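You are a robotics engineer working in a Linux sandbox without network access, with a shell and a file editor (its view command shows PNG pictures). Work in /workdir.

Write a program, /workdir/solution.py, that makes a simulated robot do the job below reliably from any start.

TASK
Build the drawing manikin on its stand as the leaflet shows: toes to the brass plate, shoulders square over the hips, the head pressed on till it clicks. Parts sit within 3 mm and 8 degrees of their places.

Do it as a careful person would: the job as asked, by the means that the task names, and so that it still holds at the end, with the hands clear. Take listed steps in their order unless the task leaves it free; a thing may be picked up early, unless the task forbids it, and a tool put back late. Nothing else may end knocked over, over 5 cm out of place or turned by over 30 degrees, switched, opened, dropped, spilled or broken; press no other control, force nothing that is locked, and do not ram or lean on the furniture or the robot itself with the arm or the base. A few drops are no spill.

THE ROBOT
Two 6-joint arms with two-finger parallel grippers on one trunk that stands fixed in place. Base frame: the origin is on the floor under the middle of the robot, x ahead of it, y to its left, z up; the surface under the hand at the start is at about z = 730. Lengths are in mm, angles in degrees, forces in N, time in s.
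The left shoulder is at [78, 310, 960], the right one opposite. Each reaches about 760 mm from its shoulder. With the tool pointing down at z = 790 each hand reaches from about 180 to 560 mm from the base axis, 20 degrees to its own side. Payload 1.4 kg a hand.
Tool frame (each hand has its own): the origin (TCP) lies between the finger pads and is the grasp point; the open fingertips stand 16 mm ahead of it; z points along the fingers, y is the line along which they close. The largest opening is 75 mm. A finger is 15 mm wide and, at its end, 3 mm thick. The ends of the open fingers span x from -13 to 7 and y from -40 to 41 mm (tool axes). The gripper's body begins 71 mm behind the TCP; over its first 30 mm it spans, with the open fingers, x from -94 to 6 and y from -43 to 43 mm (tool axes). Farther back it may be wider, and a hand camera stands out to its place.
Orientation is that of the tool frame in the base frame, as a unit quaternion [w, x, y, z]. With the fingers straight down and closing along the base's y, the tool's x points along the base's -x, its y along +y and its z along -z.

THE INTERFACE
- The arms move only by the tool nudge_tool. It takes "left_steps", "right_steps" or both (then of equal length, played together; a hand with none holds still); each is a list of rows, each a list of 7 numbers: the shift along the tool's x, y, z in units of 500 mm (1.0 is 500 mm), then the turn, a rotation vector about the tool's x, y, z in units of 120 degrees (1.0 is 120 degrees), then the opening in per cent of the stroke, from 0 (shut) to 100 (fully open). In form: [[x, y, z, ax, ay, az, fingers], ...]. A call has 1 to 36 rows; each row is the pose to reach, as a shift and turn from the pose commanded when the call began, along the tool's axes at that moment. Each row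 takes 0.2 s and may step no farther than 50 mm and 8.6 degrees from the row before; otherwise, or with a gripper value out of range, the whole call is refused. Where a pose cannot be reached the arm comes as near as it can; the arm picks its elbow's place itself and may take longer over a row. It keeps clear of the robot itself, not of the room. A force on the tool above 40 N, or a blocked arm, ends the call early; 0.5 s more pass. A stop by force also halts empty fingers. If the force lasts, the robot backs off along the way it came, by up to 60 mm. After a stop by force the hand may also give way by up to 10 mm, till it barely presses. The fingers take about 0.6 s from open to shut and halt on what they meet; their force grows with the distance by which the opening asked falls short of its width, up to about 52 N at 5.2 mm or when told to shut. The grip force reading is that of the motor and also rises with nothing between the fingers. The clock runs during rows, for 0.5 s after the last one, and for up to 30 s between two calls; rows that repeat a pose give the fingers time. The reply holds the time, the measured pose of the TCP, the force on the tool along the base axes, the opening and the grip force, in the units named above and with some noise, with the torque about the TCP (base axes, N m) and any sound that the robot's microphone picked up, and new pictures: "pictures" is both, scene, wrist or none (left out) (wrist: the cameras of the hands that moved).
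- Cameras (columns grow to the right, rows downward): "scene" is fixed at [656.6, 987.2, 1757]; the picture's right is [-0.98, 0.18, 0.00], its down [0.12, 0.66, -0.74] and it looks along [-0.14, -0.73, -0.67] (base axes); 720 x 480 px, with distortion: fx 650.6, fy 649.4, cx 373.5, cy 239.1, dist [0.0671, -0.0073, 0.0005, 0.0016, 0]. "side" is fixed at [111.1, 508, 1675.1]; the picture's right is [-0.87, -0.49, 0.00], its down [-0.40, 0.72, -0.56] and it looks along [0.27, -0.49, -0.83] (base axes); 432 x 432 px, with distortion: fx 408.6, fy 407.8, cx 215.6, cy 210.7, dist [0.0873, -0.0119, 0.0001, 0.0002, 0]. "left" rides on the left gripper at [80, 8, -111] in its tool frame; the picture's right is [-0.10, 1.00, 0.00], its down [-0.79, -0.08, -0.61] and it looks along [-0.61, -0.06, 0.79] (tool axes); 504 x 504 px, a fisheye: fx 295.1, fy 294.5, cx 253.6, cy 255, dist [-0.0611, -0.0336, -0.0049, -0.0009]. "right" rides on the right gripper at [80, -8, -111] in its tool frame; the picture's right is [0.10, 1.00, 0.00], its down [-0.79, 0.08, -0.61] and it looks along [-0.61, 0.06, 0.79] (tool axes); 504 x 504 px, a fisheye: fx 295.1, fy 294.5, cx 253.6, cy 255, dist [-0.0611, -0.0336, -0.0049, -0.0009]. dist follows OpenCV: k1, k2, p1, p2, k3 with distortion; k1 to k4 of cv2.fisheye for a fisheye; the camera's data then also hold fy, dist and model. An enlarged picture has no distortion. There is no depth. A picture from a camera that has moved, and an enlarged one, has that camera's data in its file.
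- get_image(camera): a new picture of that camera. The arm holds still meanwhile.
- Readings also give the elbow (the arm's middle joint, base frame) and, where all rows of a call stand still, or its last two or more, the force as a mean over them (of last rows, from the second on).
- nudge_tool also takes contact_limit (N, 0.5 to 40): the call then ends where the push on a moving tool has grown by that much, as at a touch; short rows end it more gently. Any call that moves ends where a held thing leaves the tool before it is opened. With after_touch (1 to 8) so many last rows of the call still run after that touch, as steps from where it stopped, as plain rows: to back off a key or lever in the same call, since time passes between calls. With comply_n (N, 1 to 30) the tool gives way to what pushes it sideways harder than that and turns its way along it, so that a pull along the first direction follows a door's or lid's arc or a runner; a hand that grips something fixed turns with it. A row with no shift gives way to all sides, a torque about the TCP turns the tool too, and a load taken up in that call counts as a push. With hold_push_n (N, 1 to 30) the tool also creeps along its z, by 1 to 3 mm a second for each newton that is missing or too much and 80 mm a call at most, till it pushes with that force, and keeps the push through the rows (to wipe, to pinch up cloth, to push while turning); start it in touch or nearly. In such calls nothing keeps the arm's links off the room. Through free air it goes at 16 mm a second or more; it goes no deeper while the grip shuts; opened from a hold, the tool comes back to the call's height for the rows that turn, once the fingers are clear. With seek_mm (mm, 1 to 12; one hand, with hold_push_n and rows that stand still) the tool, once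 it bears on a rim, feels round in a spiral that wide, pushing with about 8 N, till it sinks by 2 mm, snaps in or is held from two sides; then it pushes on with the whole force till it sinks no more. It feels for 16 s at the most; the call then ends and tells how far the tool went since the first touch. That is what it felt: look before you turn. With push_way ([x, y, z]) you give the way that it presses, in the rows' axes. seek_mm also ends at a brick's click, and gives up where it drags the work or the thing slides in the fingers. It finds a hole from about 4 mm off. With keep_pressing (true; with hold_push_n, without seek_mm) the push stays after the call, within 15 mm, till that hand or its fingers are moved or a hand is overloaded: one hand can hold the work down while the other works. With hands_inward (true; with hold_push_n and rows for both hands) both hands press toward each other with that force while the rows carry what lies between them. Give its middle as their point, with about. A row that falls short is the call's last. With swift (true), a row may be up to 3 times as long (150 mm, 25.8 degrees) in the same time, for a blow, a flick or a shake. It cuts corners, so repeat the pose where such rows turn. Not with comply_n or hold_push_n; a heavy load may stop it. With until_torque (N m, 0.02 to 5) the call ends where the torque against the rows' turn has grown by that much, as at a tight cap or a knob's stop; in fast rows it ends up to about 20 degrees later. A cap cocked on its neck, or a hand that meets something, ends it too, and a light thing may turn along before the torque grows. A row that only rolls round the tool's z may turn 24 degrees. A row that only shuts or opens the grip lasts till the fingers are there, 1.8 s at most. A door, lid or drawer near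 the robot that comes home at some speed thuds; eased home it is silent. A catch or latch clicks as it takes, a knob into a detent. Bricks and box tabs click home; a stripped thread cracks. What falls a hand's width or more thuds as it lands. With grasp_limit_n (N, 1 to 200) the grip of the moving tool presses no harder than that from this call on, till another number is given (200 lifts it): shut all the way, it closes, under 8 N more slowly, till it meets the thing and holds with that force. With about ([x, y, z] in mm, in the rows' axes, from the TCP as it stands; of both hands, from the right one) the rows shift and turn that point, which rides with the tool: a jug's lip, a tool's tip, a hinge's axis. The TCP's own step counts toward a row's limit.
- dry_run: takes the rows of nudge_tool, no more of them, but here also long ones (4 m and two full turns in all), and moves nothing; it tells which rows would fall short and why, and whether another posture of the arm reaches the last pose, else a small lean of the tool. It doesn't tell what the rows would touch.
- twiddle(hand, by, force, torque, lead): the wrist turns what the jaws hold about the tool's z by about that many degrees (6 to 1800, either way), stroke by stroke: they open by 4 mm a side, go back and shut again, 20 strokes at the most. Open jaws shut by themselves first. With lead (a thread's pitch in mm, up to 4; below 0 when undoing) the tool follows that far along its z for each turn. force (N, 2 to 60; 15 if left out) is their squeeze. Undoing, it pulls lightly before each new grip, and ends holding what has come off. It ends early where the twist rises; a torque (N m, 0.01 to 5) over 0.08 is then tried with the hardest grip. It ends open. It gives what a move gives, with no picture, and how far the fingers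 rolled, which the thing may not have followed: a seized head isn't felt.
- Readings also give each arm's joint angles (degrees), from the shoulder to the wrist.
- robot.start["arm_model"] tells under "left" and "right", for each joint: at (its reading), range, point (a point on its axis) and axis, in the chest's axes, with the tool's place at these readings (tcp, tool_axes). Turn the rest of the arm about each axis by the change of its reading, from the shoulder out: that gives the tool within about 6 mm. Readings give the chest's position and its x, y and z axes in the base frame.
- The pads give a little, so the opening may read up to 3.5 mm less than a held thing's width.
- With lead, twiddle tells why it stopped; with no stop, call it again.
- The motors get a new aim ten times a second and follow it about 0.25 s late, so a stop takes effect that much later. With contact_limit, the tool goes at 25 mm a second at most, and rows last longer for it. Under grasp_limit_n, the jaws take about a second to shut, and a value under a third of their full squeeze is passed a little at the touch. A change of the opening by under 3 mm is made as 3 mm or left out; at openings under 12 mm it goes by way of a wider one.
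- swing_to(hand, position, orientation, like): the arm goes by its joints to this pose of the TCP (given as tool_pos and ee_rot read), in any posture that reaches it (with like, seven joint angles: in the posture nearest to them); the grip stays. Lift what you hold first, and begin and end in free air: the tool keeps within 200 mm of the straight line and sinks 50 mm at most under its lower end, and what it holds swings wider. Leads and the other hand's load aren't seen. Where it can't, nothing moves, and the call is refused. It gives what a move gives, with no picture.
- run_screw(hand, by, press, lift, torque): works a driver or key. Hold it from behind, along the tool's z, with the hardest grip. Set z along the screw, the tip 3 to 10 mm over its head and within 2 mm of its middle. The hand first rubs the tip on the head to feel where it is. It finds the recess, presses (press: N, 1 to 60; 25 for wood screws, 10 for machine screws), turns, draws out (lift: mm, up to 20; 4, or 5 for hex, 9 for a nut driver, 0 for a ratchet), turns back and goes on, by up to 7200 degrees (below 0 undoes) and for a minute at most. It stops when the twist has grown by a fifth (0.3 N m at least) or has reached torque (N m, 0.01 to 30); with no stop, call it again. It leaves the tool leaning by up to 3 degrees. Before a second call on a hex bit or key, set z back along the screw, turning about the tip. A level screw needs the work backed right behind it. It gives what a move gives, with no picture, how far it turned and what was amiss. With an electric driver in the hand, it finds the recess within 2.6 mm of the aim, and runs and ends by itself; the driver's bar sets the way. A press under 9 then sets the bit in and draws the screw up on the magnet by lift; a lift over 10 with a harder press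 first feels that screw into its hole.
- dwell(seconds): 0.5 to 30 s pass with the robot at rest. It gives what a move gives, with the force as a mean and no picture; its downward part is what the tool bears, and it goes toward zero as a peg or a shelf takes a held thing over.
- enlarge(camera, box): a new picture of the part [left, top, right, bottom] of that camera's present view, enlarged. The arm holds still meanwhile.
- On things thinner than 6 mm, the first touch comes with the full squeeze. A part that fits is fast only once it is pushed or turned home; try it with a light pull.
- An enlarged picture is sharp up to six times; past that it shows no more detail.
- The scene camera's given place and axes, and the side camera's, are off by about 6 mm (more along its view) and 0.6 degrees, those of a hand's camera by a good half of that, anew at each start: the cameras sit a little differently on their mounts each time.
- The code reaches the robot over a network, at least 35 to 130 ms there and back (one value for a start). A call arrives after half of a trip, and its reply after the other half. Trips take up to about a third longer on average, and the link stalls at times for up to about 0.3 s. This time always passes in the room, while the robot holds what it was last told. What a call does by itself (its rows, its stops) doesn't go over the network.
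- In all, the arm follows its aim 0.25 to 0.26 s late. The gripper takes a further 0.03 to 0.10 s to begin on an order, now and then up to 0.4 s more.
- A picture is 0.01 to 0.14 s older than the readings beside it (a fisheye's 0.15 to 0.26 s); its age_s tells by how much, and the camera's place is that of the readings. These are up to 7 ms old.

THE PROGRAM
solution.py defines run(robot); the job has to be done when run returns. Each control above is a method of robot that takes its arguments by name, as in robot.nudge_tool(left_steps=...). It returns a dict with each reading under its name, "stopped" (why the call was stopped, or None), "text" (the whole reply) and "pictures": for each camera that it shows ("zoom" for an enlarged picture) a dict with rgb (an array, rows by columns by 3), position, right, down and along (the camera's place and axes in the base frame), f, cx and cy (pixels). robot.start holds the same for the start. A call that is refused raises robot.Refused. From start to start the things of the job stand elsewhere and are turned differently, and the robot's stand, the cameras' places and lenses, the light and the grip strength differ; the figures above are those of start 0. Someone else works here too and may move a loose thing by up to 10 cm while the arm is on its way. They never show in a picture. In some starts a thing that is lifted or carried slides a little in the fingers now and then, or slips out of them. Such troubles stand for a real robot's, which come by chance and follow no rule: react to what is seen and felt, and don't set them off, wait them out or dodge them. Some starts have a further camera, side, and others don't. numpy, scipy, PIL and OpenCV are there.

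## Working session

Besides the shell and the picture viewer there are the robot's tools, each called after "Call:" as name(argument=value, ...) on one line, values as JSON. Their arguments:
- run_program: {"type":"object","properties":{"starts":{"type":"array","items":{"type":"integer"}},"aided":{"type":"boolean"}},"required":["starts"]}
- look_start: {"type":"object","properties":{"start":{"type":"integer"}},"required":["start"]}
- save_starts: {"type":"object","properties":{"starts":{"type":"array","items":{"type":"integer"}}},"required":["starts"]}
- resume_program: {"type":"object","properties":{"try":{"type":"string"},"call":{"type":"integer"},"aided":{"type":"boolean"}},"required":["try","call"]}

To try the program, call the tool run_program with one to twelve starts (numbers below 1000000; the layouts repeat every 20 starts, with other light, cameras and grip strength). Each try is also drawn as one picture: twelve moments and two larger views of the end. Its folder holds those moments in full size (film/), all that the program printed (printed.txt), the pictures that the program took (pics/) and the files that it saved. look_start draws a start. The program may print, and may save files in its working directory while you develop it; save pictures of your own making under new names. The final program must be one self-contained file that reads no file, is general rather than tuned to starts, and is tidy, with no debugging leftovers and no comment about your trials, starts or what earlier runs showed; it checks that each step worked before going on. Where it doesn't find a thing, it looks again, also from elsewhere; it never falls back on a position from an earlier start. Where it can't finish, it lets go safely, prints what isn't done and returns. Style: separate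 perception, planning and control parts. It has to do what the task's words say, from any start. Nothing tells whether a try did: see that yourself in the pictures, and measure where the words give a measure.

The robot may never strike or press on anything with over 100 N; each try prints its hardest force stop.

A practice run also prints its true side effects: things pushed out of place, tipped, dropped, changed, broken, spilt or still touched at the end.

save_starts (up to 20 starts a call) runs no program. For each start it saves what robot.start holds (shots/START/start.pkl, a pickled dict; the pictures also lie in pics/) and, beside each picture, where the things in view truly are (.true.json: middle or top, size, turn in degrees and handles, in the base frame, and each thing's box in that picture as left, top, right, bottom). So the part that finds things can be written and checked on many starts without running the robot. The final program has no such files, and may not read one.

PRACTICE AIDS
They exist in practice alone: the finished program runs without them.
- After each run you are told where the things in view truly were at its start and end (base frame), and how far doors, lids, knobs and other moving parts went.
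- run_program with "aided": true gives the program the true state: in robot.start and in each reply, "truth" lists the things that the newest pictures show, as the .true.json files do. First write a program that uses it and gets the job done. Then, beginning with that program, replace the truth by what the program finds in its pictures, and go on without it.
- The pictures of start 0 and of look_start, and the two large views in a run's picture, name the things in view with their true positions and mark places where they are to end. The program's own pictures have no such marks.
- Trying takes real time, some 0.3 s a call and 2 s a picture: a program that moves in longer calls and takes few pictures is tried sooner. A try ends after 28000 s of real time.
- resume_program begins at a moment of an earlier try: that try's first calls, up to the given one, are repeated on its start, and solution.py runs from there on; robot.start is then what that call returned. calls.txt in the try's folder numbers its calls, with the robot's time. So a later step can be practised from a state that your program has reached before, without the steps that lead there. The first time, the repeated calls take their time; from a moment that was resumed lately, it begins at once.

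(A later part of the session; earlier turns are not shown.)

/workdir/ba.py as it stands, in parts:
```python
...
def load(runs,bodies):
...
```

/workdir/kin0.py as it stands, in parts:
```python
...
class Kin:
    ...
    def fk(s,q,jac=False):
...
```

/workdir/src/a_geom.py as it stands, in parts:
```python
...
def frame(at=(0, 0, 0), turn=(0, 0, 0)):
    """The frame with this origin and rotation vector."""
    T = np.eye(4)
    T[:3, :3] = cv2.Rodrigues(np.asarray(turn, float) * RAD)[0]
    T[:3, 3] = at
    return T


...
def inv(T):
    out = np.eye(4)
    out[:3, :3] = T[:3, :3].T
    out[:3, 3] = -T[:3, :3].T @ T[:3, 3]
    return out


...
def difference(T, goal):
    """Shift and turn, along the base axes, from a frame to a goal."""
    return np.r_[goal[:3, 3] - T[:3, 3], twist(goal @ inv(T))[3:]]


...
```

View /workdir/start0/pics/000_scene.png

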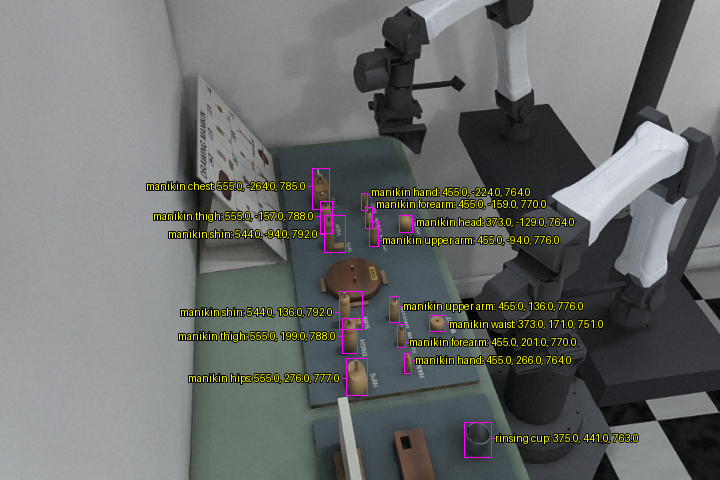

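```bash
cd /workdir; cat ba.py; cat mont.py; ls runs/007_start1 | head -150 | tr '\n' ' '; ls runs/005_start1 | tr '\n' ' '; cat solution.py | tail -60
```

```text
from shapes_fit import *
import sys
from plot import panel,grid
def flat(p):
    return np.concatenate([np.ravel(v) for v in p.values()]).astype(float)
def unflat(p,x):
    out={};i=0
    for k,v in p.items():
        a=np.array(v,float); out[k]=x[i:i+a.size].reshape(a.shape).tolist(); i+=a.size
    return out
def load(runs,bodies):
    views=[]
    for run in runs:
        st=pickle.load(open(f'shots/{run.split("start")[1]}/start.pkl','rb')); G={s:grey_of(st['pictures'][s]) for s in('left','right')}
        for f in sorted(glob.glob(f'runs/{run}/[RL]*_full.pkl')):
            p=pickle.load(open(f,'rb')); T=campose(p); v=View(p,Node(T.copy()),G[p['extra']['side']]); v.name=f; v.read=T; v.extra=p['extra']
            fitcam(v,bodies,T,30,(8,6,5,4,3,3)); v.parent=None; views.append(v); ip=len(views)-1
            for g in sorted(glob.glob(f.replace('full','*'))):
                if g==f: continue
                q=pickle.load(open(g,'rb')); Tz=campose(q)
                z=View(q,Node(v.camera.pose@inv(T)@Tz),G[p['extra']['side']]); z.name=g; z.read=Tz; z.parent=ip; z.extra=q['extra']
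                fitcam(z,bodies,z.camera.pose.copy(),0,(10,8,6),sig=(.5,.5,.5,.2,.2,.2)); views.append(z)
    return views
def ba(P,views,bodies,its,fixed=lambda k,n,i:False):
    keys=list(P); X={k:flat(P[k]) for k in keys}; X0={k:X[k].copy() for k in keys}
    o0={};n=6*len(views)
    for k in keys: o0[k]=n; n+=len(X[k])
    for reach in its:
        S={k:build(k,unflat(P[k],X[k])) for k in keys}
        D={k:np.stack([(build(k,unflat(P[k],X[k]+1e-3*e)).points-S[k].points)/1e-3 for e in np.eye(len(X[k]))],-1) for k in keys}
        for b in bodies: b.shape=S[b.name]
        Hh=np.zeros((n,n)); g=np.zeros(n); R=[]
        for vi,v in enumerate(views):
            o=Outline(v,bodies,3); 
            if len(o.uv)==0: continue
            off,cl=find_edges(v,o.material,o.uv,o.normal,reach); cl=cl*~o.faint*np.where(o.material==STEEL,.5,1); v.last=(o,off,cl)
            s=max(.7,reach/5); w=cl/(1+(off/s)**2)/s**2*(.3 if v.parent is None else 1)
            for b in set(o.owner):
                m=o.owner==b; k=bodies[b].name; uv,Jb,Jc=edge_rows(v,bodies[b],o.point[m],o.normal[m])
                src=o.source[m]; i0,i1=src[:,0].astype(int),src[:,1].astype(int); sh=src[:,2,None,None]
                Js=np.einsum('ni,nip->np',Jb[:,:3],D[k][i0]*(1-sh)+D[k][i1]*sh)
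                A=np.c_[Jc,Js]; ix=np.r_[vi*6+np.arange(6),o0[k]+np.arange(len(X[k]))]
                Hh[np.ix_(ix,ix)]+=A.T@(A*w[m,None]); g[ix]+=A.T@(w[m]*off[m])
                sc=norm(Jb[:,:3]); R+= [(k,z,e/c,c,mt) for z,e,c,ww,mt in zip(o.point[m,2],off[m],sc,cl[m],o.material[m]) if ww>.45 and v.parent is not None]
            ix=vi*6+np.arange(6)
            if v.parent is None:
                W=np.diag(1/np.array([8,8,8,3,3,3.])**2); Hh[np.ix_(ix,ix)]+=W; g[ix]+=W@twist(inv(v.camera.pose)@v.read)
            else:
                pv=views[v.parent]; e=twist(inv(v.camera.pose)@pv.camera.pose@inv(pv.read)@v.read); W=np.diag(1/np.array([.15]*3+[.05]*3)**2)
                A=np.c_[np.eye(6),-np.eye(6)]; ix=np.r_[ix,v.parent*6+np.arange(6)]; Hh[np.ix_(ix,ix)]+=A.T@W@A; g[ix]+=A.T@W@e
        for k in keys:
            ix=o0[k]+np.arange(len(X[k])); names=[(nm,i) for nm,v in P[k].items() for i in range(np.size(v))]
            w=np.array([1e8 if (nm=='body' and i==0 and k!='stand') or fixed(k,nm,i) else 1e2 if nm=='sq' else 2. for nm,i in names])
            Hh[ix,ix]+=w; g[ix]+=w*(X0[k]-X[k])*np.where(w>1e6,1,.1)
        d=np.linalg.solve(Hh+1e-6*np.eye(n),g)
        for vi,v in enumerate(views): v.camera.pose=v.camera.pose@frame(d[vi*6:vi*6+3],d[vi*6+3:vi*6+6])
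        for k in keys: X[k]+=np.clip(d[o0[k]:o0[k]+len(X[k])],-2,2)
        e=np.array([r[2] for r in R]); print(reach,len(e),np.median(abs(e)).round(3))
    return {k:unflat(P[k],X[k].round(2)) for k in keys},R
def report(P,R,views,sel=None):
    for k,p in P.items(): print(f' {k}=dict('+','.join(f'{a}={b}'.replace(' ','') for a,b in p.items())+'),')
    grid([panel([([r[1] for r in R if r[0]==k and (r[4]==STEEL)==s and r[3]>3]+[0],[r[2] for r in R if r[0]==k and (r[4]==STEEL)==s and r[3]>3]+[0]) for s in(False,True)],k,yl=(-1,1)) for k in P],4)
    os.makedirs('v/ov',exist_ok=True)
    for v in views:
        if hasattr(v,'last'): cv2.imwrite('v/ov/'+v.name.split('/')[1][:3]+v.name.split('/')[-1][:-4]+'.png',overlay(v,*v.last,gain=1.4))
if __name__=='__main__':
    P=json.load(open(sys.argv[1])) if os.path.exists(sys.argv[1]) else P0
    bodies=[Node(frame((x,y,742)),build(k,P[k]),k) for k,x,y in PLACES]
    views=load(sys.argv[3:],bodies)
    P,R=ba(P,views,bodies,(12,12,10,8,6,6,5,5,4,4,4))
    json.dump(P,open(sys.argv[2],'w')); report(P,R,views)
    pickle.dump([(v.name,v.read,v.camera.pose,v.extra) for v in views],open('campo.pkl','wb'))
import sys,cv2,numpy as np
def mont(ims,out,n=3,h=504,names=None):
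    L=[]
    for i,im in enumerate(ims):
        nm=names[i] if names else None
        if isinstance(im,str): nm=im.split('/')[-1]; im=cv2.imread(im)
        s=h/max(im.shape[:2]); im=cv2.resize(im,None,fx=s,fy=s,interpolation=cv2.INTER_AREA if s<1 else cv2.INTER_CUBIC)
        c=np.zeros((h,h,3),np.uint8); c[:im.shape[0],:im.shape[1]]=im[:h,:h]
        if nm: cv2.putText(c,nm,(3,14),0,0.5,(0,255,255),1)
        L.append(c)
    while len(L)%n: L.append(np.zeros_like(L[0]))
    cv2.imwrite(out,np.vstack([np.hstack(L[i:i+n]) for i in range(0,len(L),n)]))
if __name__=='__main__':
    mont(sys.argv[3:],'/workdir/v/m.png',int(sys.argv[1]),int(sys.argv[2]))
G0.pkl G0.png G1.pkl G1.png G2.pkl G2.png G3.pkl G3.png G4.pkl G4.png G5.pkl G5.png L0_full.pkl L0_full.png L0_hips.pkl L0_hips.png L1_full.pkl L1_full.png L1_handL.pkl L1_handL.png L1_hips.pkl L1_hips.png L2_full.pkl L2_full.png L2_waist.pkl L2_waist.png L3_full.pkl L3_full.png L3_shinL.pkl L3_shinL.png L4_full.pkl L4_full.png L4_shinL.pkl L4_shinL.png L4_stand.pkl L4_stand.png R0_chest.pkl R0_chest.png R0_full.pkl R0_full.png R1_chest.pkl R1_chest.png R1_full.pkl R1_full.png R2_full.pkl R2_full.png R2_shinR.pkl R2_shinR.png R2_thighR.pkl R2_thighR.png R3_foreR.pkl R3_foreR.png R3_full.pkl R3_full.png R3_handR.pkl R3_handR.png R3_upperR.pkl R3_upperR.png R4_full.pkl R4_full.png R4_handR.pkl R4_handR.png R5_full.pkl R5_full.png R5_head.pkl R5_head.png R6_chest.pkl R6_chest.png R6_full.pkl R6_full.png R6_handR.pkl R6_handR.png R7_full.pkl R7_full.png R7_stand.pkl R7_stand.png R8_full.pkl R8_full.png R8_shinR.pkl R8_shinR.png R8_stand.pkl R8_stand.png R9_full.pkl R9_full.png R9_shinL.pkl R9_shinL.png R9_stand.pkl R9_stand.png calls.txt film film.png leaf0.pkl leaf0.png leaf1.pkl leaf1.png leaf2.pkl leaf2.png leaf3.pkl leaf3.png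 leaf4.pkl leaf4.png log.pkl pics printed.txt solution.py a0.pkl a0.png a1.pkl a1.png a2.pkl a2.png a3.pkl a3.png a4.pkl a4.png a5.pkl a5.png a6.pkl a6.png b0.pkl b0.png b1.pkl b1.png calls.txt film film.png log.pkl pics printed.txt s0.pkl s0.png s1.pkl s1.png solution.py     u=np.clip(fish(A,pt),half,504-half)
    r=A.robot.enlarge(camera=A.side,box=[int(u[0]-half),int(u[1]-half),int(u[0]+half),int(u[1]+half)])
    save(name,r,extra=dict(p=A.p,R=A.R,q=A.q,side=A.side,w=A.w)); return r
def shot(A,name):
    r=A.robot.get_image(camera=A.side); save(name,r,A.side,extra=dict(p=A.p,R=A.R,q=A.q,side=A.side,w=A.w)); return r
PARTS={'shinL':(555,136,100),'thighL':(555,199,92),'upperL':(455,136,69),'foreL':(455,201,56),'handL':(455,266,44),'hips':(555,276,70),'waist':(373,171,18),
'shinR':(555,-94,100),'thighR':(555,-157,92),'upperR':(455,-94,69),'foreR':(455,-159,56),'handR':(455,-224,44),'chest':(555,-264,86),'head':(373,-129,44),'stand':(520,21,36)}
RAD={'chest':54,'hips':33,'stand':62,'shinL':34,'shinR':34}
def campose(A,c,yaw,pitch):
    R=ori(yaw,pitch); sg=1 if A.side=='left' else -1
    return np.array(c)-R@np.array([80,8*sg,-111.]),R
def zoompart(A,nm,name):
    x,y,h=PARTS[nm]; r=RAD.get(nm,16)
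    U=np.array([fish(A,[x+r*np.cos(a),y+r*np.sin(a),742+z]) for a in np.arange(8)*np.pi/4 for z in (0,h)])
    c=(U.max(0)+U.min(0))/2; half=max(36,(U.max(0)-U.min(0)).max()/2+14)
    u=np.clip(c,half,504-half)
    r=A.robot.enlarge(camera=A.side,box=[int(u[0]-half),int(u[1]-half),int(u[0]+half),int(u[1]+half)])
    save(name,r,extra=dict(p=A.p,R=A.R,q=A.q,side=A.side,w=A.w,part=nm)); return r
def run(robot):
    A=Arm(robot,'right'); B=Arm(robot,'left')
    def visit(A,views,pre):
        for i,(c,yaw,pitch,parts) in enumerate(views):
            p,R=campose(A,c,yaw,pitch)
            if A.p[2]<930: A.move([A.p[0],A.p[1],940],A.R)
            A.move([p[0],p[1],max(p[2],940)],R)
            A.move(p,R)
            shot(A,f'{pre}{i}_full')
            for nm in parts: zoompart(A,nm,f'{pre}{i}_{nm}')
        A.move([A.p[0],A.p[1],960],A.R)
    visit(A,[([400,-290,810],5,70,['chest']),
             ([555,-420,820],90,60,['chest']),
             ([400,-190,825],10,70,['thighR','shinR']),
             ([320,-225,800],10,60,['handR','foreR','upperR']),
             ([455,-360,810],90,55,['handR']),
             ([260,-170,800],20,55,['head']),
             ([500,-250,950],10,35,['chest','handR']),
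             ([390,-30,830],25,65,['stand']),
             ([440,-20,950],25,40,['stand','shinR']),
             ([510,-110,870],85,55,['stand','shinL']),
             ],'R')
    A.move([330,-300,980],ori(0,30))
    visit(B,[([400,310,800],-10,70,['hips']),
             ([500,265,950],-10,35,['hips','handL']),
             ([270,215,800],-20,45,['waist']),
             ([400,100,825],-10,70,['shinL']),
             ([480,230,860],-70,55,['shinL','stand']),
             ],'L')
    B.move([380,150,1000],ori(-70,60))
    A.move([430,-60,1000],ori(0,45))
    shot(B,'G0'); zoom(B,A.p-A.R[:,2]*60,130,'G1')
    A.grip(30)
    A.move([430,-60,1000],ori(70,80))
    shot(B,'G2'); zoom(B,A.p-A.R[:,2]*60,130,'G3')
    A.move([430,-60,1000],ori(20,45)@Rz(-80))
    shot(B,'G4'); zoom(B,A.p-A.R[:,2]*60,130,'G5')
    B.move([330,300,980],ori(0,30))
    p,R=campose(A,[420,-270,950],0,50); A.move(p,R,g=100)
    shot(A,'leaf0')
    for i,pt in enumerate([[650,-130,790],[650,-220,790],[650,-310,790],[650,-390,790]]): zoom(A,pt,65,f'leaf{i+1}')
    pickle.dump(LOG,open('log.pkl','wb'))
```

```bash
cd /workdir; python3 -c "
import json
t=json.load(open('shots/1/pics/000_scene.true.json'))
print(type(t), t if not isinstance(t,list) else '')
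if isinstance(t,list):
  for x in t: print(x)
" | cut -c1-3000; ls shots/1/pics; cat runs/005_start1/printed.txt | cut -c1-400 | tail -40; cat runs/005_start1/calls.txt | tail -8 | cut -c1-300
```

```text
<class 'dict'> {'time_s': 0.0, 'things': [{'name': 'manikin shin', 'centre': [544.0, 136.0, 792.0], 'size': [22.0, 44.0, 100.0], 'yaw': -90.0, 'tilt': 0, 'foot_top_z': [742.0, 842.0], 'box': [320, 207, 332, 243]}, {'name': 'manikin thigh', 'centre': [555.0, 199.0, 788.0], 'size': [27.0, 27.0, 92.0], 'yaw': -90.0, 'tilt': 0, 'foot_top_z': [742.0, 834.0], 'box': [294, 209, 307, 235]}, {'name': 'manikin upper arm', 'centre': [455.0, 136.0, 776.0], 'size': [19.0, 19.0, 69.0], 'yaw': -90.0, 'tilt': 0, 'foot_top_z': [742.0, 811.0], 'box': [318, 251, 327, 270]}, {'name': 'manikin forearm', 'centre': [455.0, 201.0, 770.0], 'size': [17.0, 17.0, 56.0], 'yaw': -90.0, 'tilt': 0, 'foot_top_z': [742.0, 798.0], 'box': [290, 253, 300, 269]}, {'name': 'manikin hand', 'centre': [455.0, 266.0, 764.0], 'size': [21.0, 14.0, 44.0], 'yaw': -90.0, 'tilt': 0, 'foot_top_z': [742.0, 786.0], 'box': [261, 255, 272, 268]}, {'name': 'manikin shin', 'centre': [544.0, -94.0, 792.0], 'size': [22.0, 44.0, 100.0], 'yaw': -90.0, 'tilt': 0, 'foot_top_z': [742.0, 842.0], 'box': [415, 210, 427, 245]}, {'name': 'manikin thigh', 'centre': [555.0, -157.0, 788.0], 'size': [27.0, 27.0, 92.0], 'yaw': -90.0, 'tilt': 0, 'foot_top_z': [742.0, 834.0], 'box': [440, 213, 454, 239]}, {'name': 'manikin upper arm', 'centre': [455.0, -94.0, 776.0], 'size': [19.0, 19.0, 69.0], 'yaw': -90.0, 'tilt': 0, 'foot_top_z': [742.0, 811.0], 'box': [417, 253, 426, 273]}, {'name': 'manikin forearm', 'centre': [455.0, -159.0, 770.0], 'size': [17.0, 17.0, 56.0], 'yaw': -90.0, 'tilt': 0, 'foot_top_z': [742.0, 798.0], 'box': [445, 257, 454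, 273]}, {'name': 'manikin hand', 'centre': [455.0, -224.0, 764.0], 'size': [21.0, 14.0, 44.0], 'yaw': -90.0, 'tilt': 0, 'foot_top_z': [742.0, 786.0], 'box': [474, 261, 484, 274]}, {'name': 'manikin hips', 'centre': [555.0, 276.0, 777.0], 'size': [62.0, 37.0, 70.0], 'yaw': -90.0, 'tilt': 0, 'foot_top_z': [742.0, 812.0], 'box': [259, 214, 286, 237]}, {'name': 'manikin waist', 'centre': [373.0, 171.0, 751.0], 'size': [32.0, 32.0, 18.0], 'yaw': -90.0, 'tilt': 0, 'foot_top_z': [742.0, 760.0], 'box': [296, 289, 311, 304]}, {'name': 'manikin chest', 'centre': [555.0, -264.0, 785.0], 'size': [104.0, 40.0, 86.0], 'yaw': -90.0, 'tilt': 0, 'foot_top_z': [742.0, 828.0], 'box': [483, 220, 495, 242]}, {'name': 'manikin head', 'centre': [373.0, -129.0, 764.0], 'size': [31.0, 31.0, 44.0], 'yaw': 180.0, 'tilt': 0, 'foot_top_z': [742.0, 786.0], 'box': [433, 289, 447, 306]}, {'name': 'rinsing cup', 'centre': [375.0, 441.0, 763.0], 'size': [40.0, 40.0, 42.0], 'yaw': -90.0, 'tilt': 0, 'foot_top_z': [742.0, 784.0], 'box': [165, 278, 192, 303]}, {'name': 'clamp knob', 'centre': [365.0, 536.0, 750.0], 'size': [28.0, 28.0, 16.0], 'yaw': 180.0, 'tilt': 0, 'foot_top_z': [742.0, 758.0], 'box': [132, 289, 144, 303]}]}
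000_left.json
000_left.png
000_left.true.json
000_right.json
000_right.png
000_right.true.json
000_scene.json
000_scene.png
000_scene.true.json
000_side.json
000_side.png
000_side.true.json
right to [ 479.87 -177.13  872.78] err [-2.67  0.93 -1.38] qerr [ 0.35 -0.07  0.14  0.47  0.43  0.32] F [0.2 0.4 0.1] w 75.1
right to [ 514.02 -167.98  837.43] err [-3.22  0.78 -2.13] qerr [ 0.25 -0.02  0.15  0.57  0.22  0.26] F [0.6 0.1 0.8] w 75.1
right to [ 514.02 -167.98  837.43] err [-2.72  0.78 -1.63] qerr [ 0.23 -0.02  0.1   0.51  0.19  0.17] F [-1.6 -0.7 -0.4] w 75.1
right to [ 555. -157.  795.] err [-2.8  0.9 -1.4] qerr [ 0.25 -0.09  0.27  0.27  0.24  0.18] F [-1.7 -0.1  0.3] w 75.1
right to [ 555. -157.  795.] err [-1.4  1.4 -0.2] qerr [ 0.22 -0.1   0.11  0.16  0.12  0.15] F [-0.6  0.4  0.2] w 75.1
grip 25.2 14.9 [-0.5  0.2  0.3]
right to [ 555. -157.  915.] err [-1.8  1.1 -4.3] qerr [0.18 0.41 0.   0.3  0.02 0.05] F [ 1.7  0.5 -0.7] w 25.2
right to [ 470.    0. 1010.] err [ 0.6 -1.2 -3. ] qerr [-0.06  0.02  0.04  0.7   0.21 -0.49] F [-1.4 -0.6 -0.3] w 25.2
left to [ 380.  130. 1000.] err [-0.6  1.  -1.9] qerr [ 0.06 -0.01 -0.08  0.74  0.38 -0.27] F [1.5 0.  0.3] w 75.1
left to [410.  90. 940.] err [-0.6  2.1 -4.4] qerr [-0.27  0.35  0.21  0.21 -0.19 -0.47] F [ 0.   0.3 -0.7] w 75.1
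14 16.9 s enlarge
15 20.7 s nudge_tool
16 25.5 s nudge_tool
17 27.5 s nudge_tool
18 27.5 s get_image
19 27.6 s enlarge
20 27.7 s get_image
21 27.8 s get_image
```

```bash
cd /workdir; python3 mont.py 3 600 runs/007_start1/G1.png runs/007_start1/G3.png runs/007_start1/G5.png runs/005_start1/a3.png runs/005_start1/a5.png runs/005_start1/b1.png
```

```text
(no output)
```

View /workdir/v/m.png

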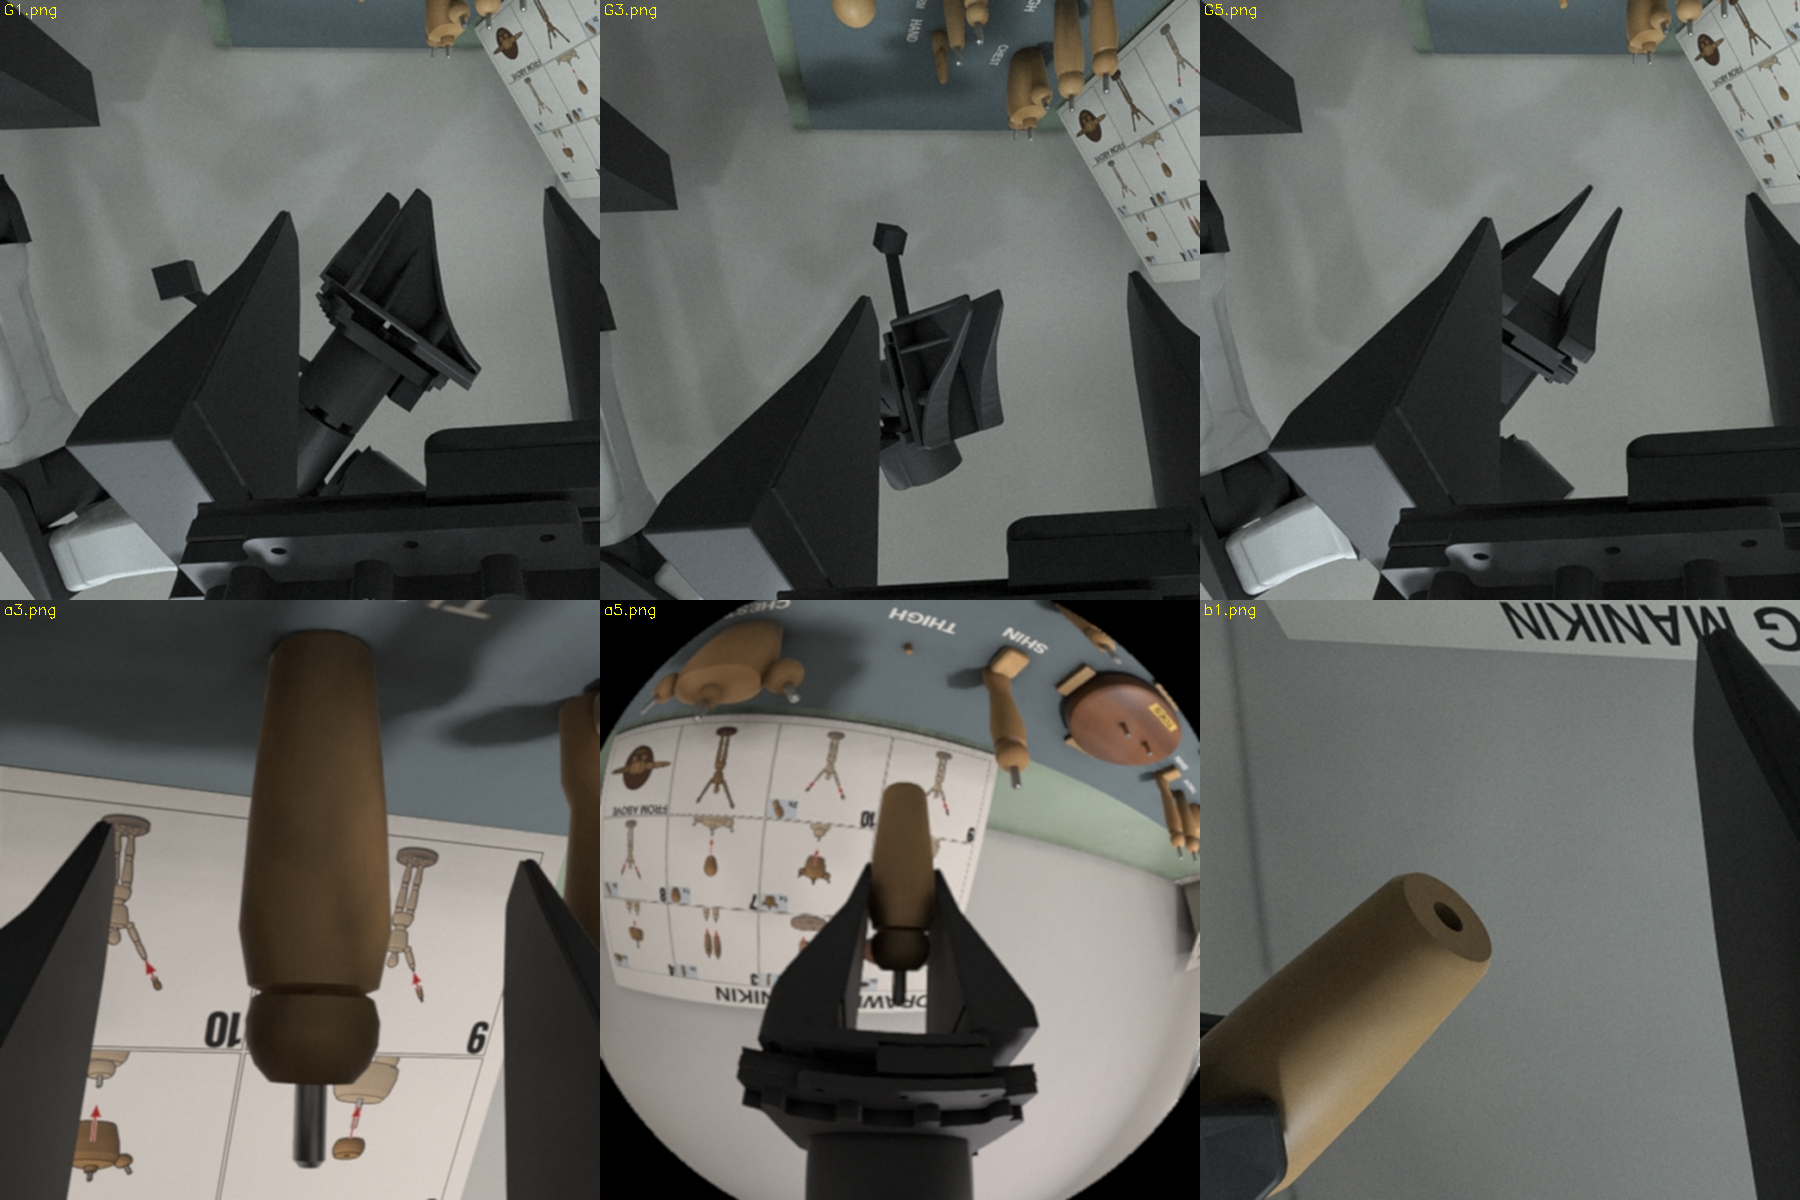

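```bash
cd /workdir; cat > kfit.py <<'E'
from shapes_fit import *
from kin0 import Kin
from scipy.optimize import least_squares
st=pickle.load(open('shots/1/start.pkl','rb'))
D=[d for d in pickle.load(open('campo.pkl','rb')) if 'full' in d[0]]
def FK(k,q):
    p,R=k.fk(q); T=np.eye(4); T[:3,:3]=R; T[:3,3]=p; return T
def grav(k,q):
    p,R,J,P,A=k.fk(q,True)
    ms=[(2,.45,(P[1]+P[2])/2),(3,.5,(P[2]+P[3])/2),(4,.4,P[3]),(5,.35,P[4]),(6,.7,p+R@[-44,0,-100])]
    return np.array([sum(m*np.cross(c-P[i],[0,0,-9.81e-3])@A[i] for n,m,c in ms if n>i) for i in range(6)])
for side in('right','left'):
    k=Kin(st,side); S=[d for d in D if d[3]['side']==side]
    for d in S: print(d[0][-11:],difference(d[1],d[2]),d[3]['q'].round(0),grav(k,d[3]['q']))
    for mode in range(3):
        def res(x):
            r=[]
            for n,rd,tr,e in S:
                M=inv(FK(k,e['q']))@rd; g=grav(k,e['q'])
                q=e['q']+x[:6]+(x[12:18]*g if mode>0 else 0)+(x[18:24]*np.tanh(g/.03) if mode>1 else 0)
                r+=list(difference(FK(k,q)@M@frame(x[6:9],x[9:12]),tr)/[.5,.5,.5,.2,.2,.2])
            return np.r_[r,x/([2]*6+[3]*3+[.5]*3+[.5]*6+[.5]*6)]
        o=least_squares(res,np.zeros(24)); print(mode,o.x[:6],o.x[6:12],o.x[12:18],o.x[18:]); print((o.fun[:6*len(S)].reshape(-1,6)*[.5,.5,.5,.2,.2,.2]).std(0))
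    print(o.fun[:6*len(S)].reshape(-1,6)*[.5,.5,.5,.2,.2,.2])
E
python3 kfit.py
```

```text
R0_full.pkl [-0.48 -0.82 -5.83  2.26  0.92  0.92] [  3.  28. 139. -55.  88.  -1.] [0.   5.75 3.12 1.19 0.   0.  ]
R1_full.pkl [-3.   -4.62 -5.79  2.12  1.71 -2.07] [ -12.   72.   34.   87.   32. -113.] [ 0.    9.46  4.11 -0.09  0.38  0.  ]
R2_full.pkl [-0.09 -2.96 -6.09  1.69  1.32  0.91] [ 20.  27. 133. -49.  99.   3.] [ 0.    6.06  3.52  1.18 -0.02  0.  ]
R3_full.pkl [-0.51 -0.67 -5.62  1.92  1.23  0.56] [ 18.  23. 148. -50.  97.   3.] [ 0.    4.92  2.73  1.11 -0.03  0.  ]
R4_full.pkl [-2.91 -1.93 -4.79  1.85  1.46 -1.72] [ -5.  41.  98.  49.  35. -99.] [ 0.    7.13  3.44 -0.    0.37  0.  ]
R5_full.pkl [-0.6  -2.68 -5.9   1.56  1.59  0.19] [ 33.  20. 152. -45. 101.   8.] [ 0.    4.55  2.63  1.05 -0.05  0.  ]
R6_full.pkl [-1.65 -2.27 -4.95  2.6   1.3  -0.63] [ 8. 48. 58. 39. 89. -2.] [0.   9.2  5.02 0.81 0.01 0.  ]
R7_full.pkl [-0.04 -4.73 -7.52  0.96  1.79  0.83] [ 40.  37. 110. -31. 104.   6.] [ 0.    7.61  4.2   1.14 -0.05  0.  ]
R8_full.pkl [-0.57 -4.19 -6.22  1.29  2.22 -0.59] [36. 54. 47. 39. 97.  8.] [ 0.    9.64  5.07  0.87 -0.05  0.  ]
R9_full.pkl [-4.33 -4.78 -7.11  0.82  2.79 -0.33] [ 26.  46.  76.  22.  46. -44.] [0.   8.79 4.74 0.75 0.26 0.  ]
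0 [-0.84  0.37 -0.19  0.59 -1.99  1.16] [-0.94 -3.63 -0.89  0.11  0.12  0.23] [0. 0. 0. 0. 0. 0.] [0. 0. 0. 0. 0. 0.]
[1.28 1.   0.81 0.21 0.17 0.17]
1 [-0.88  1.08 -1.11  0.11 -1.93  1.2 ] [-0.78 -2.52  0.42 -0.29  0.17  0.27] [ 0.   -0.08  0.28  0.6   0.8  -0.  ] [0. 0. 0. 0. 0. 0.]
[0.69 0.94 0.67 0.19 0.16 0.2 ]
2 [-0.87  1.06 -1.04  0.19 -1.93  1.2 ] [-0.82 -2.33  0.48 -0.34  0.16  0.26] [ 0.   -0.09  0.27  0.4   0.83 -0.  ] [-0.    0.07 -0.07  0.17  0.03 -0.01]
[0.65 0.93 0.67 0.19 0.18 0.2 ]
[[ 0.66  0.8   0.19  0.27 -0.14  0.2 ]
 [ 0.29 -0.99 -0.05  0.16  0.47 -0.47]
 [ 0.56 -0.55  0.32  0.07 -0.09  0.15]
 [ 0.17  0.21 -0.39 -0.04 -0.1   0.18]
 [ 0.4  -0.26  1.02 -0.09 -0.17 -0.15]
 [ 0.07 -2.08 -1.18 -0.1  -0.15  0.01]
 [ 1.24  1.37  0.91  0.17 -0.05  0.06]
 [-0.27 -0.78 -0.77 -0.19 -0.1   0.23]
 [-0.26  0.46 -0.55 -0.31  0.1  -0.11]
 [-1.31  0.02  0.18 -0.3  -0.12  0.07]]
L0_full.pkl [-4.36  3.25  2.28  0.6   0.58 -0.04] [ -1.  30. 138. -57.  80.  -4.] [0.   5.8  2.98 1.18 0.03 0.  ]
L1_full.pkl [-0.82  4.48  4.07  0.63  0.7  -0.68] [ 6. 48. 57. 40. 88. -3.] [0.   9.19 5.02 0.81 0.01 0.  ]
L2_full.pkl [-0.91  6.25  3.94  1.17  0.12 -0.5 ] [ 24.  21. 148. -33.  93.   3.] [ 0.    4.72  2.72  0.94 -0.02  0.  ]
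L3_full.pkl [-2.58  7.18  0.56  1.98  0.13 -0.29] [ 32.  32. 123. -42. 111.   8.] [ 0.    6.79  3.82  1.15 -0.06  0.  ]
L4_full.pkl [ 0.83  4.48  2.85  0.54  0.04 -0.29] [ 13.  34.  99.   9.  47. -41.] [0.   7.58 4.42 0.77 0.25 0.  ]
0 [-0.07  0.24 -0.07  0.99  0.53 -1.11] [ 1.78  4.18 -0.62 -0.51 -0.15 -0.17] [0. 0. 0. 0. 0. 0.] [0. 0. 0. 0. 0. 0.]
[0.29 0.92 0.65 0.26 0.12 0.12]
1 [-0.08  0.05  0.1   0.79  0.61 -1.1 ] [ 1.62  3.83 -0.31 -0.62 -0.22 -0.21] [ 0.    0.02 -0.06  0.39  0.33 -0.  ] [0. 0. 0. 0. 0. 0.]
[0.18 0.88 0.65 0.23 0.14 0.1 ]
2 [-0.08  0.06  0.09  0.7   0.62 -1.1 ] [ 1.57  3.84 -0.43 -0.58 -0.23 -0.22] [-0.    0.02 -0.05  0.38  0.43  0.  ] [-0.    0.    0.01  0.04 -0.09  0.  ]
[0.17 0.86 0.65 0.22 0.13 0.15]
[[-0.13 -1.54  0.67 -0.34 -0.05  0.1 ]
 [ 0.19 -0.37  0.48 -0.16  0.22  0.  ]
 [ 0.35  0.73  0.14 -0.01 -0.14  0.  ]
 [ 0.32  0.66 -1.2   0.32 -0.13 -0.26]
 [ 0.28  0.45  0.02  0.09 -0.12  0.17]]
```

```bash
cd /workdir; python3 mont.py 4 450 shots/{0,1,2,3}/pics/000_right.png shots/{4,5,6,7}/pics/000_left.png shots/{8,9,10,11}/pics/000_right.png; python3 - <<'E'
import pickle,numpy as np
for s in range(20):
    st=pickle.load(open(f'shots/{s}/start.pkl','rb'))
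    print(s,st['left_tool_pos'],st['right_tool_pos'],st['chest position'],np.round(st['pictures']['scene']['position']),'side' in st['pictures'])
E
```

```text
0 [272.7, 441.7, 984.2] [349.8, -185.0, 962.1] [-0.1, -0.0, 959.9] [ 657.  987. 1757.] True
1 [273.1, 440.9, 957.0] [341.4, -197.2, 961.4] [-0.0, -0.0, 959.9] [  29.    2. 1490.] True
2 [273.1, 442.6, 959.0] [330.5, -220.2, 961.3] [0.1, 0.0, 959.9] [  47.  445. 1685.] True
3 [271.6, 441.1, 957.3] [341.3, -203.4, 961.0] [-0.2, -0.0, 960.0] [ 103.  464. 1706.] True
4 [276.9, 443.0, 1006.9] [332.2, -217.2, 960.7] [-0.0, -0.0, 959.9] [ 452.  979. 1806.] True
5 [275.1, 441.9, 957.4] [350.2, -181.9, 961.5] [0.0, 0.1, 960.1] [ 526.  625. 1647.] True
6 [275.0, 443.0, 957.8] [364.0, -231.9, 961.4] [-0.1, 0.0, 960.0] [ 481.  717. 1560.] True
7 [274.8, 439.6, 959.1] [340.9, -201.3, 961.2] [-0.0, -0.1, 959.8] [ 562. 1029. 1729.] True
8 [277.6, 441.5, 993.9] [298.3, -144.6, 1003.8] [-0.0, 0.1, 960.0] [ 656. 1130. 1552.] True
9 [274.3, 444.3, 957.0] [352.9, -175.0, 960.7] [0.1, -0.1, 959.8] [ 182.  152. 1842.] True
10 [274.8, 440.9, 960.6] [290.9, -161.2, 980.6] [-0.0, -0.1, 959.8] [ 380.  654. 1635.] True
11 [276.0, 444.0, 990.6] [301.5, -142.4, 1019.8] [-0.1, 0.1, 960.0] [ 694. 1017. 1709.] True
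12 [274.1, 440.7, 1012.4] [304.0, -134.8, 1014.3] [-0.1, 0.0, 960.0] [ 600.  739. 1515.] True
13 [275.5, 438.2, 960.7] [332.2, -211.0, 961.3] [0.1, 0.0, 960.0] [ 559. 1078. 1660.] True
14 [278.6, 444.8, 1015.5] [376.1, -198.9, 961.1] [0.1, 0.0, 960.0] [ 561.  866. 1916.] True
15 [271.4, 442.8, 959.6] [307.0, -130.0, 994.2] [-0.1, -0.0, 960.0] [ 576.  804. 1433.] True
16 [275.8, 443.9, 987.8] [353.4, -177.3, 961.4] [0.0, 0.0, 960.1] [  30.   -9. 1492.] True
17 [274.4, 442.4, 984.1] [346.4, -190.4, 961.5] [-0.2, -0.1, 960.1] [ 608. 1318. 2006.] True
18 [273.8, 443.0, 958.2] [303.5, -135.5, 1008.1] [-0.1, -0.0, 960.0] [ 609.  548. 1699.] True
19 [272.9, 443.0, 958.1] [305.4, -135.2, 960.8] [-0.1, 0.1, 960.2] [ 720.  958. 1768.] True
```

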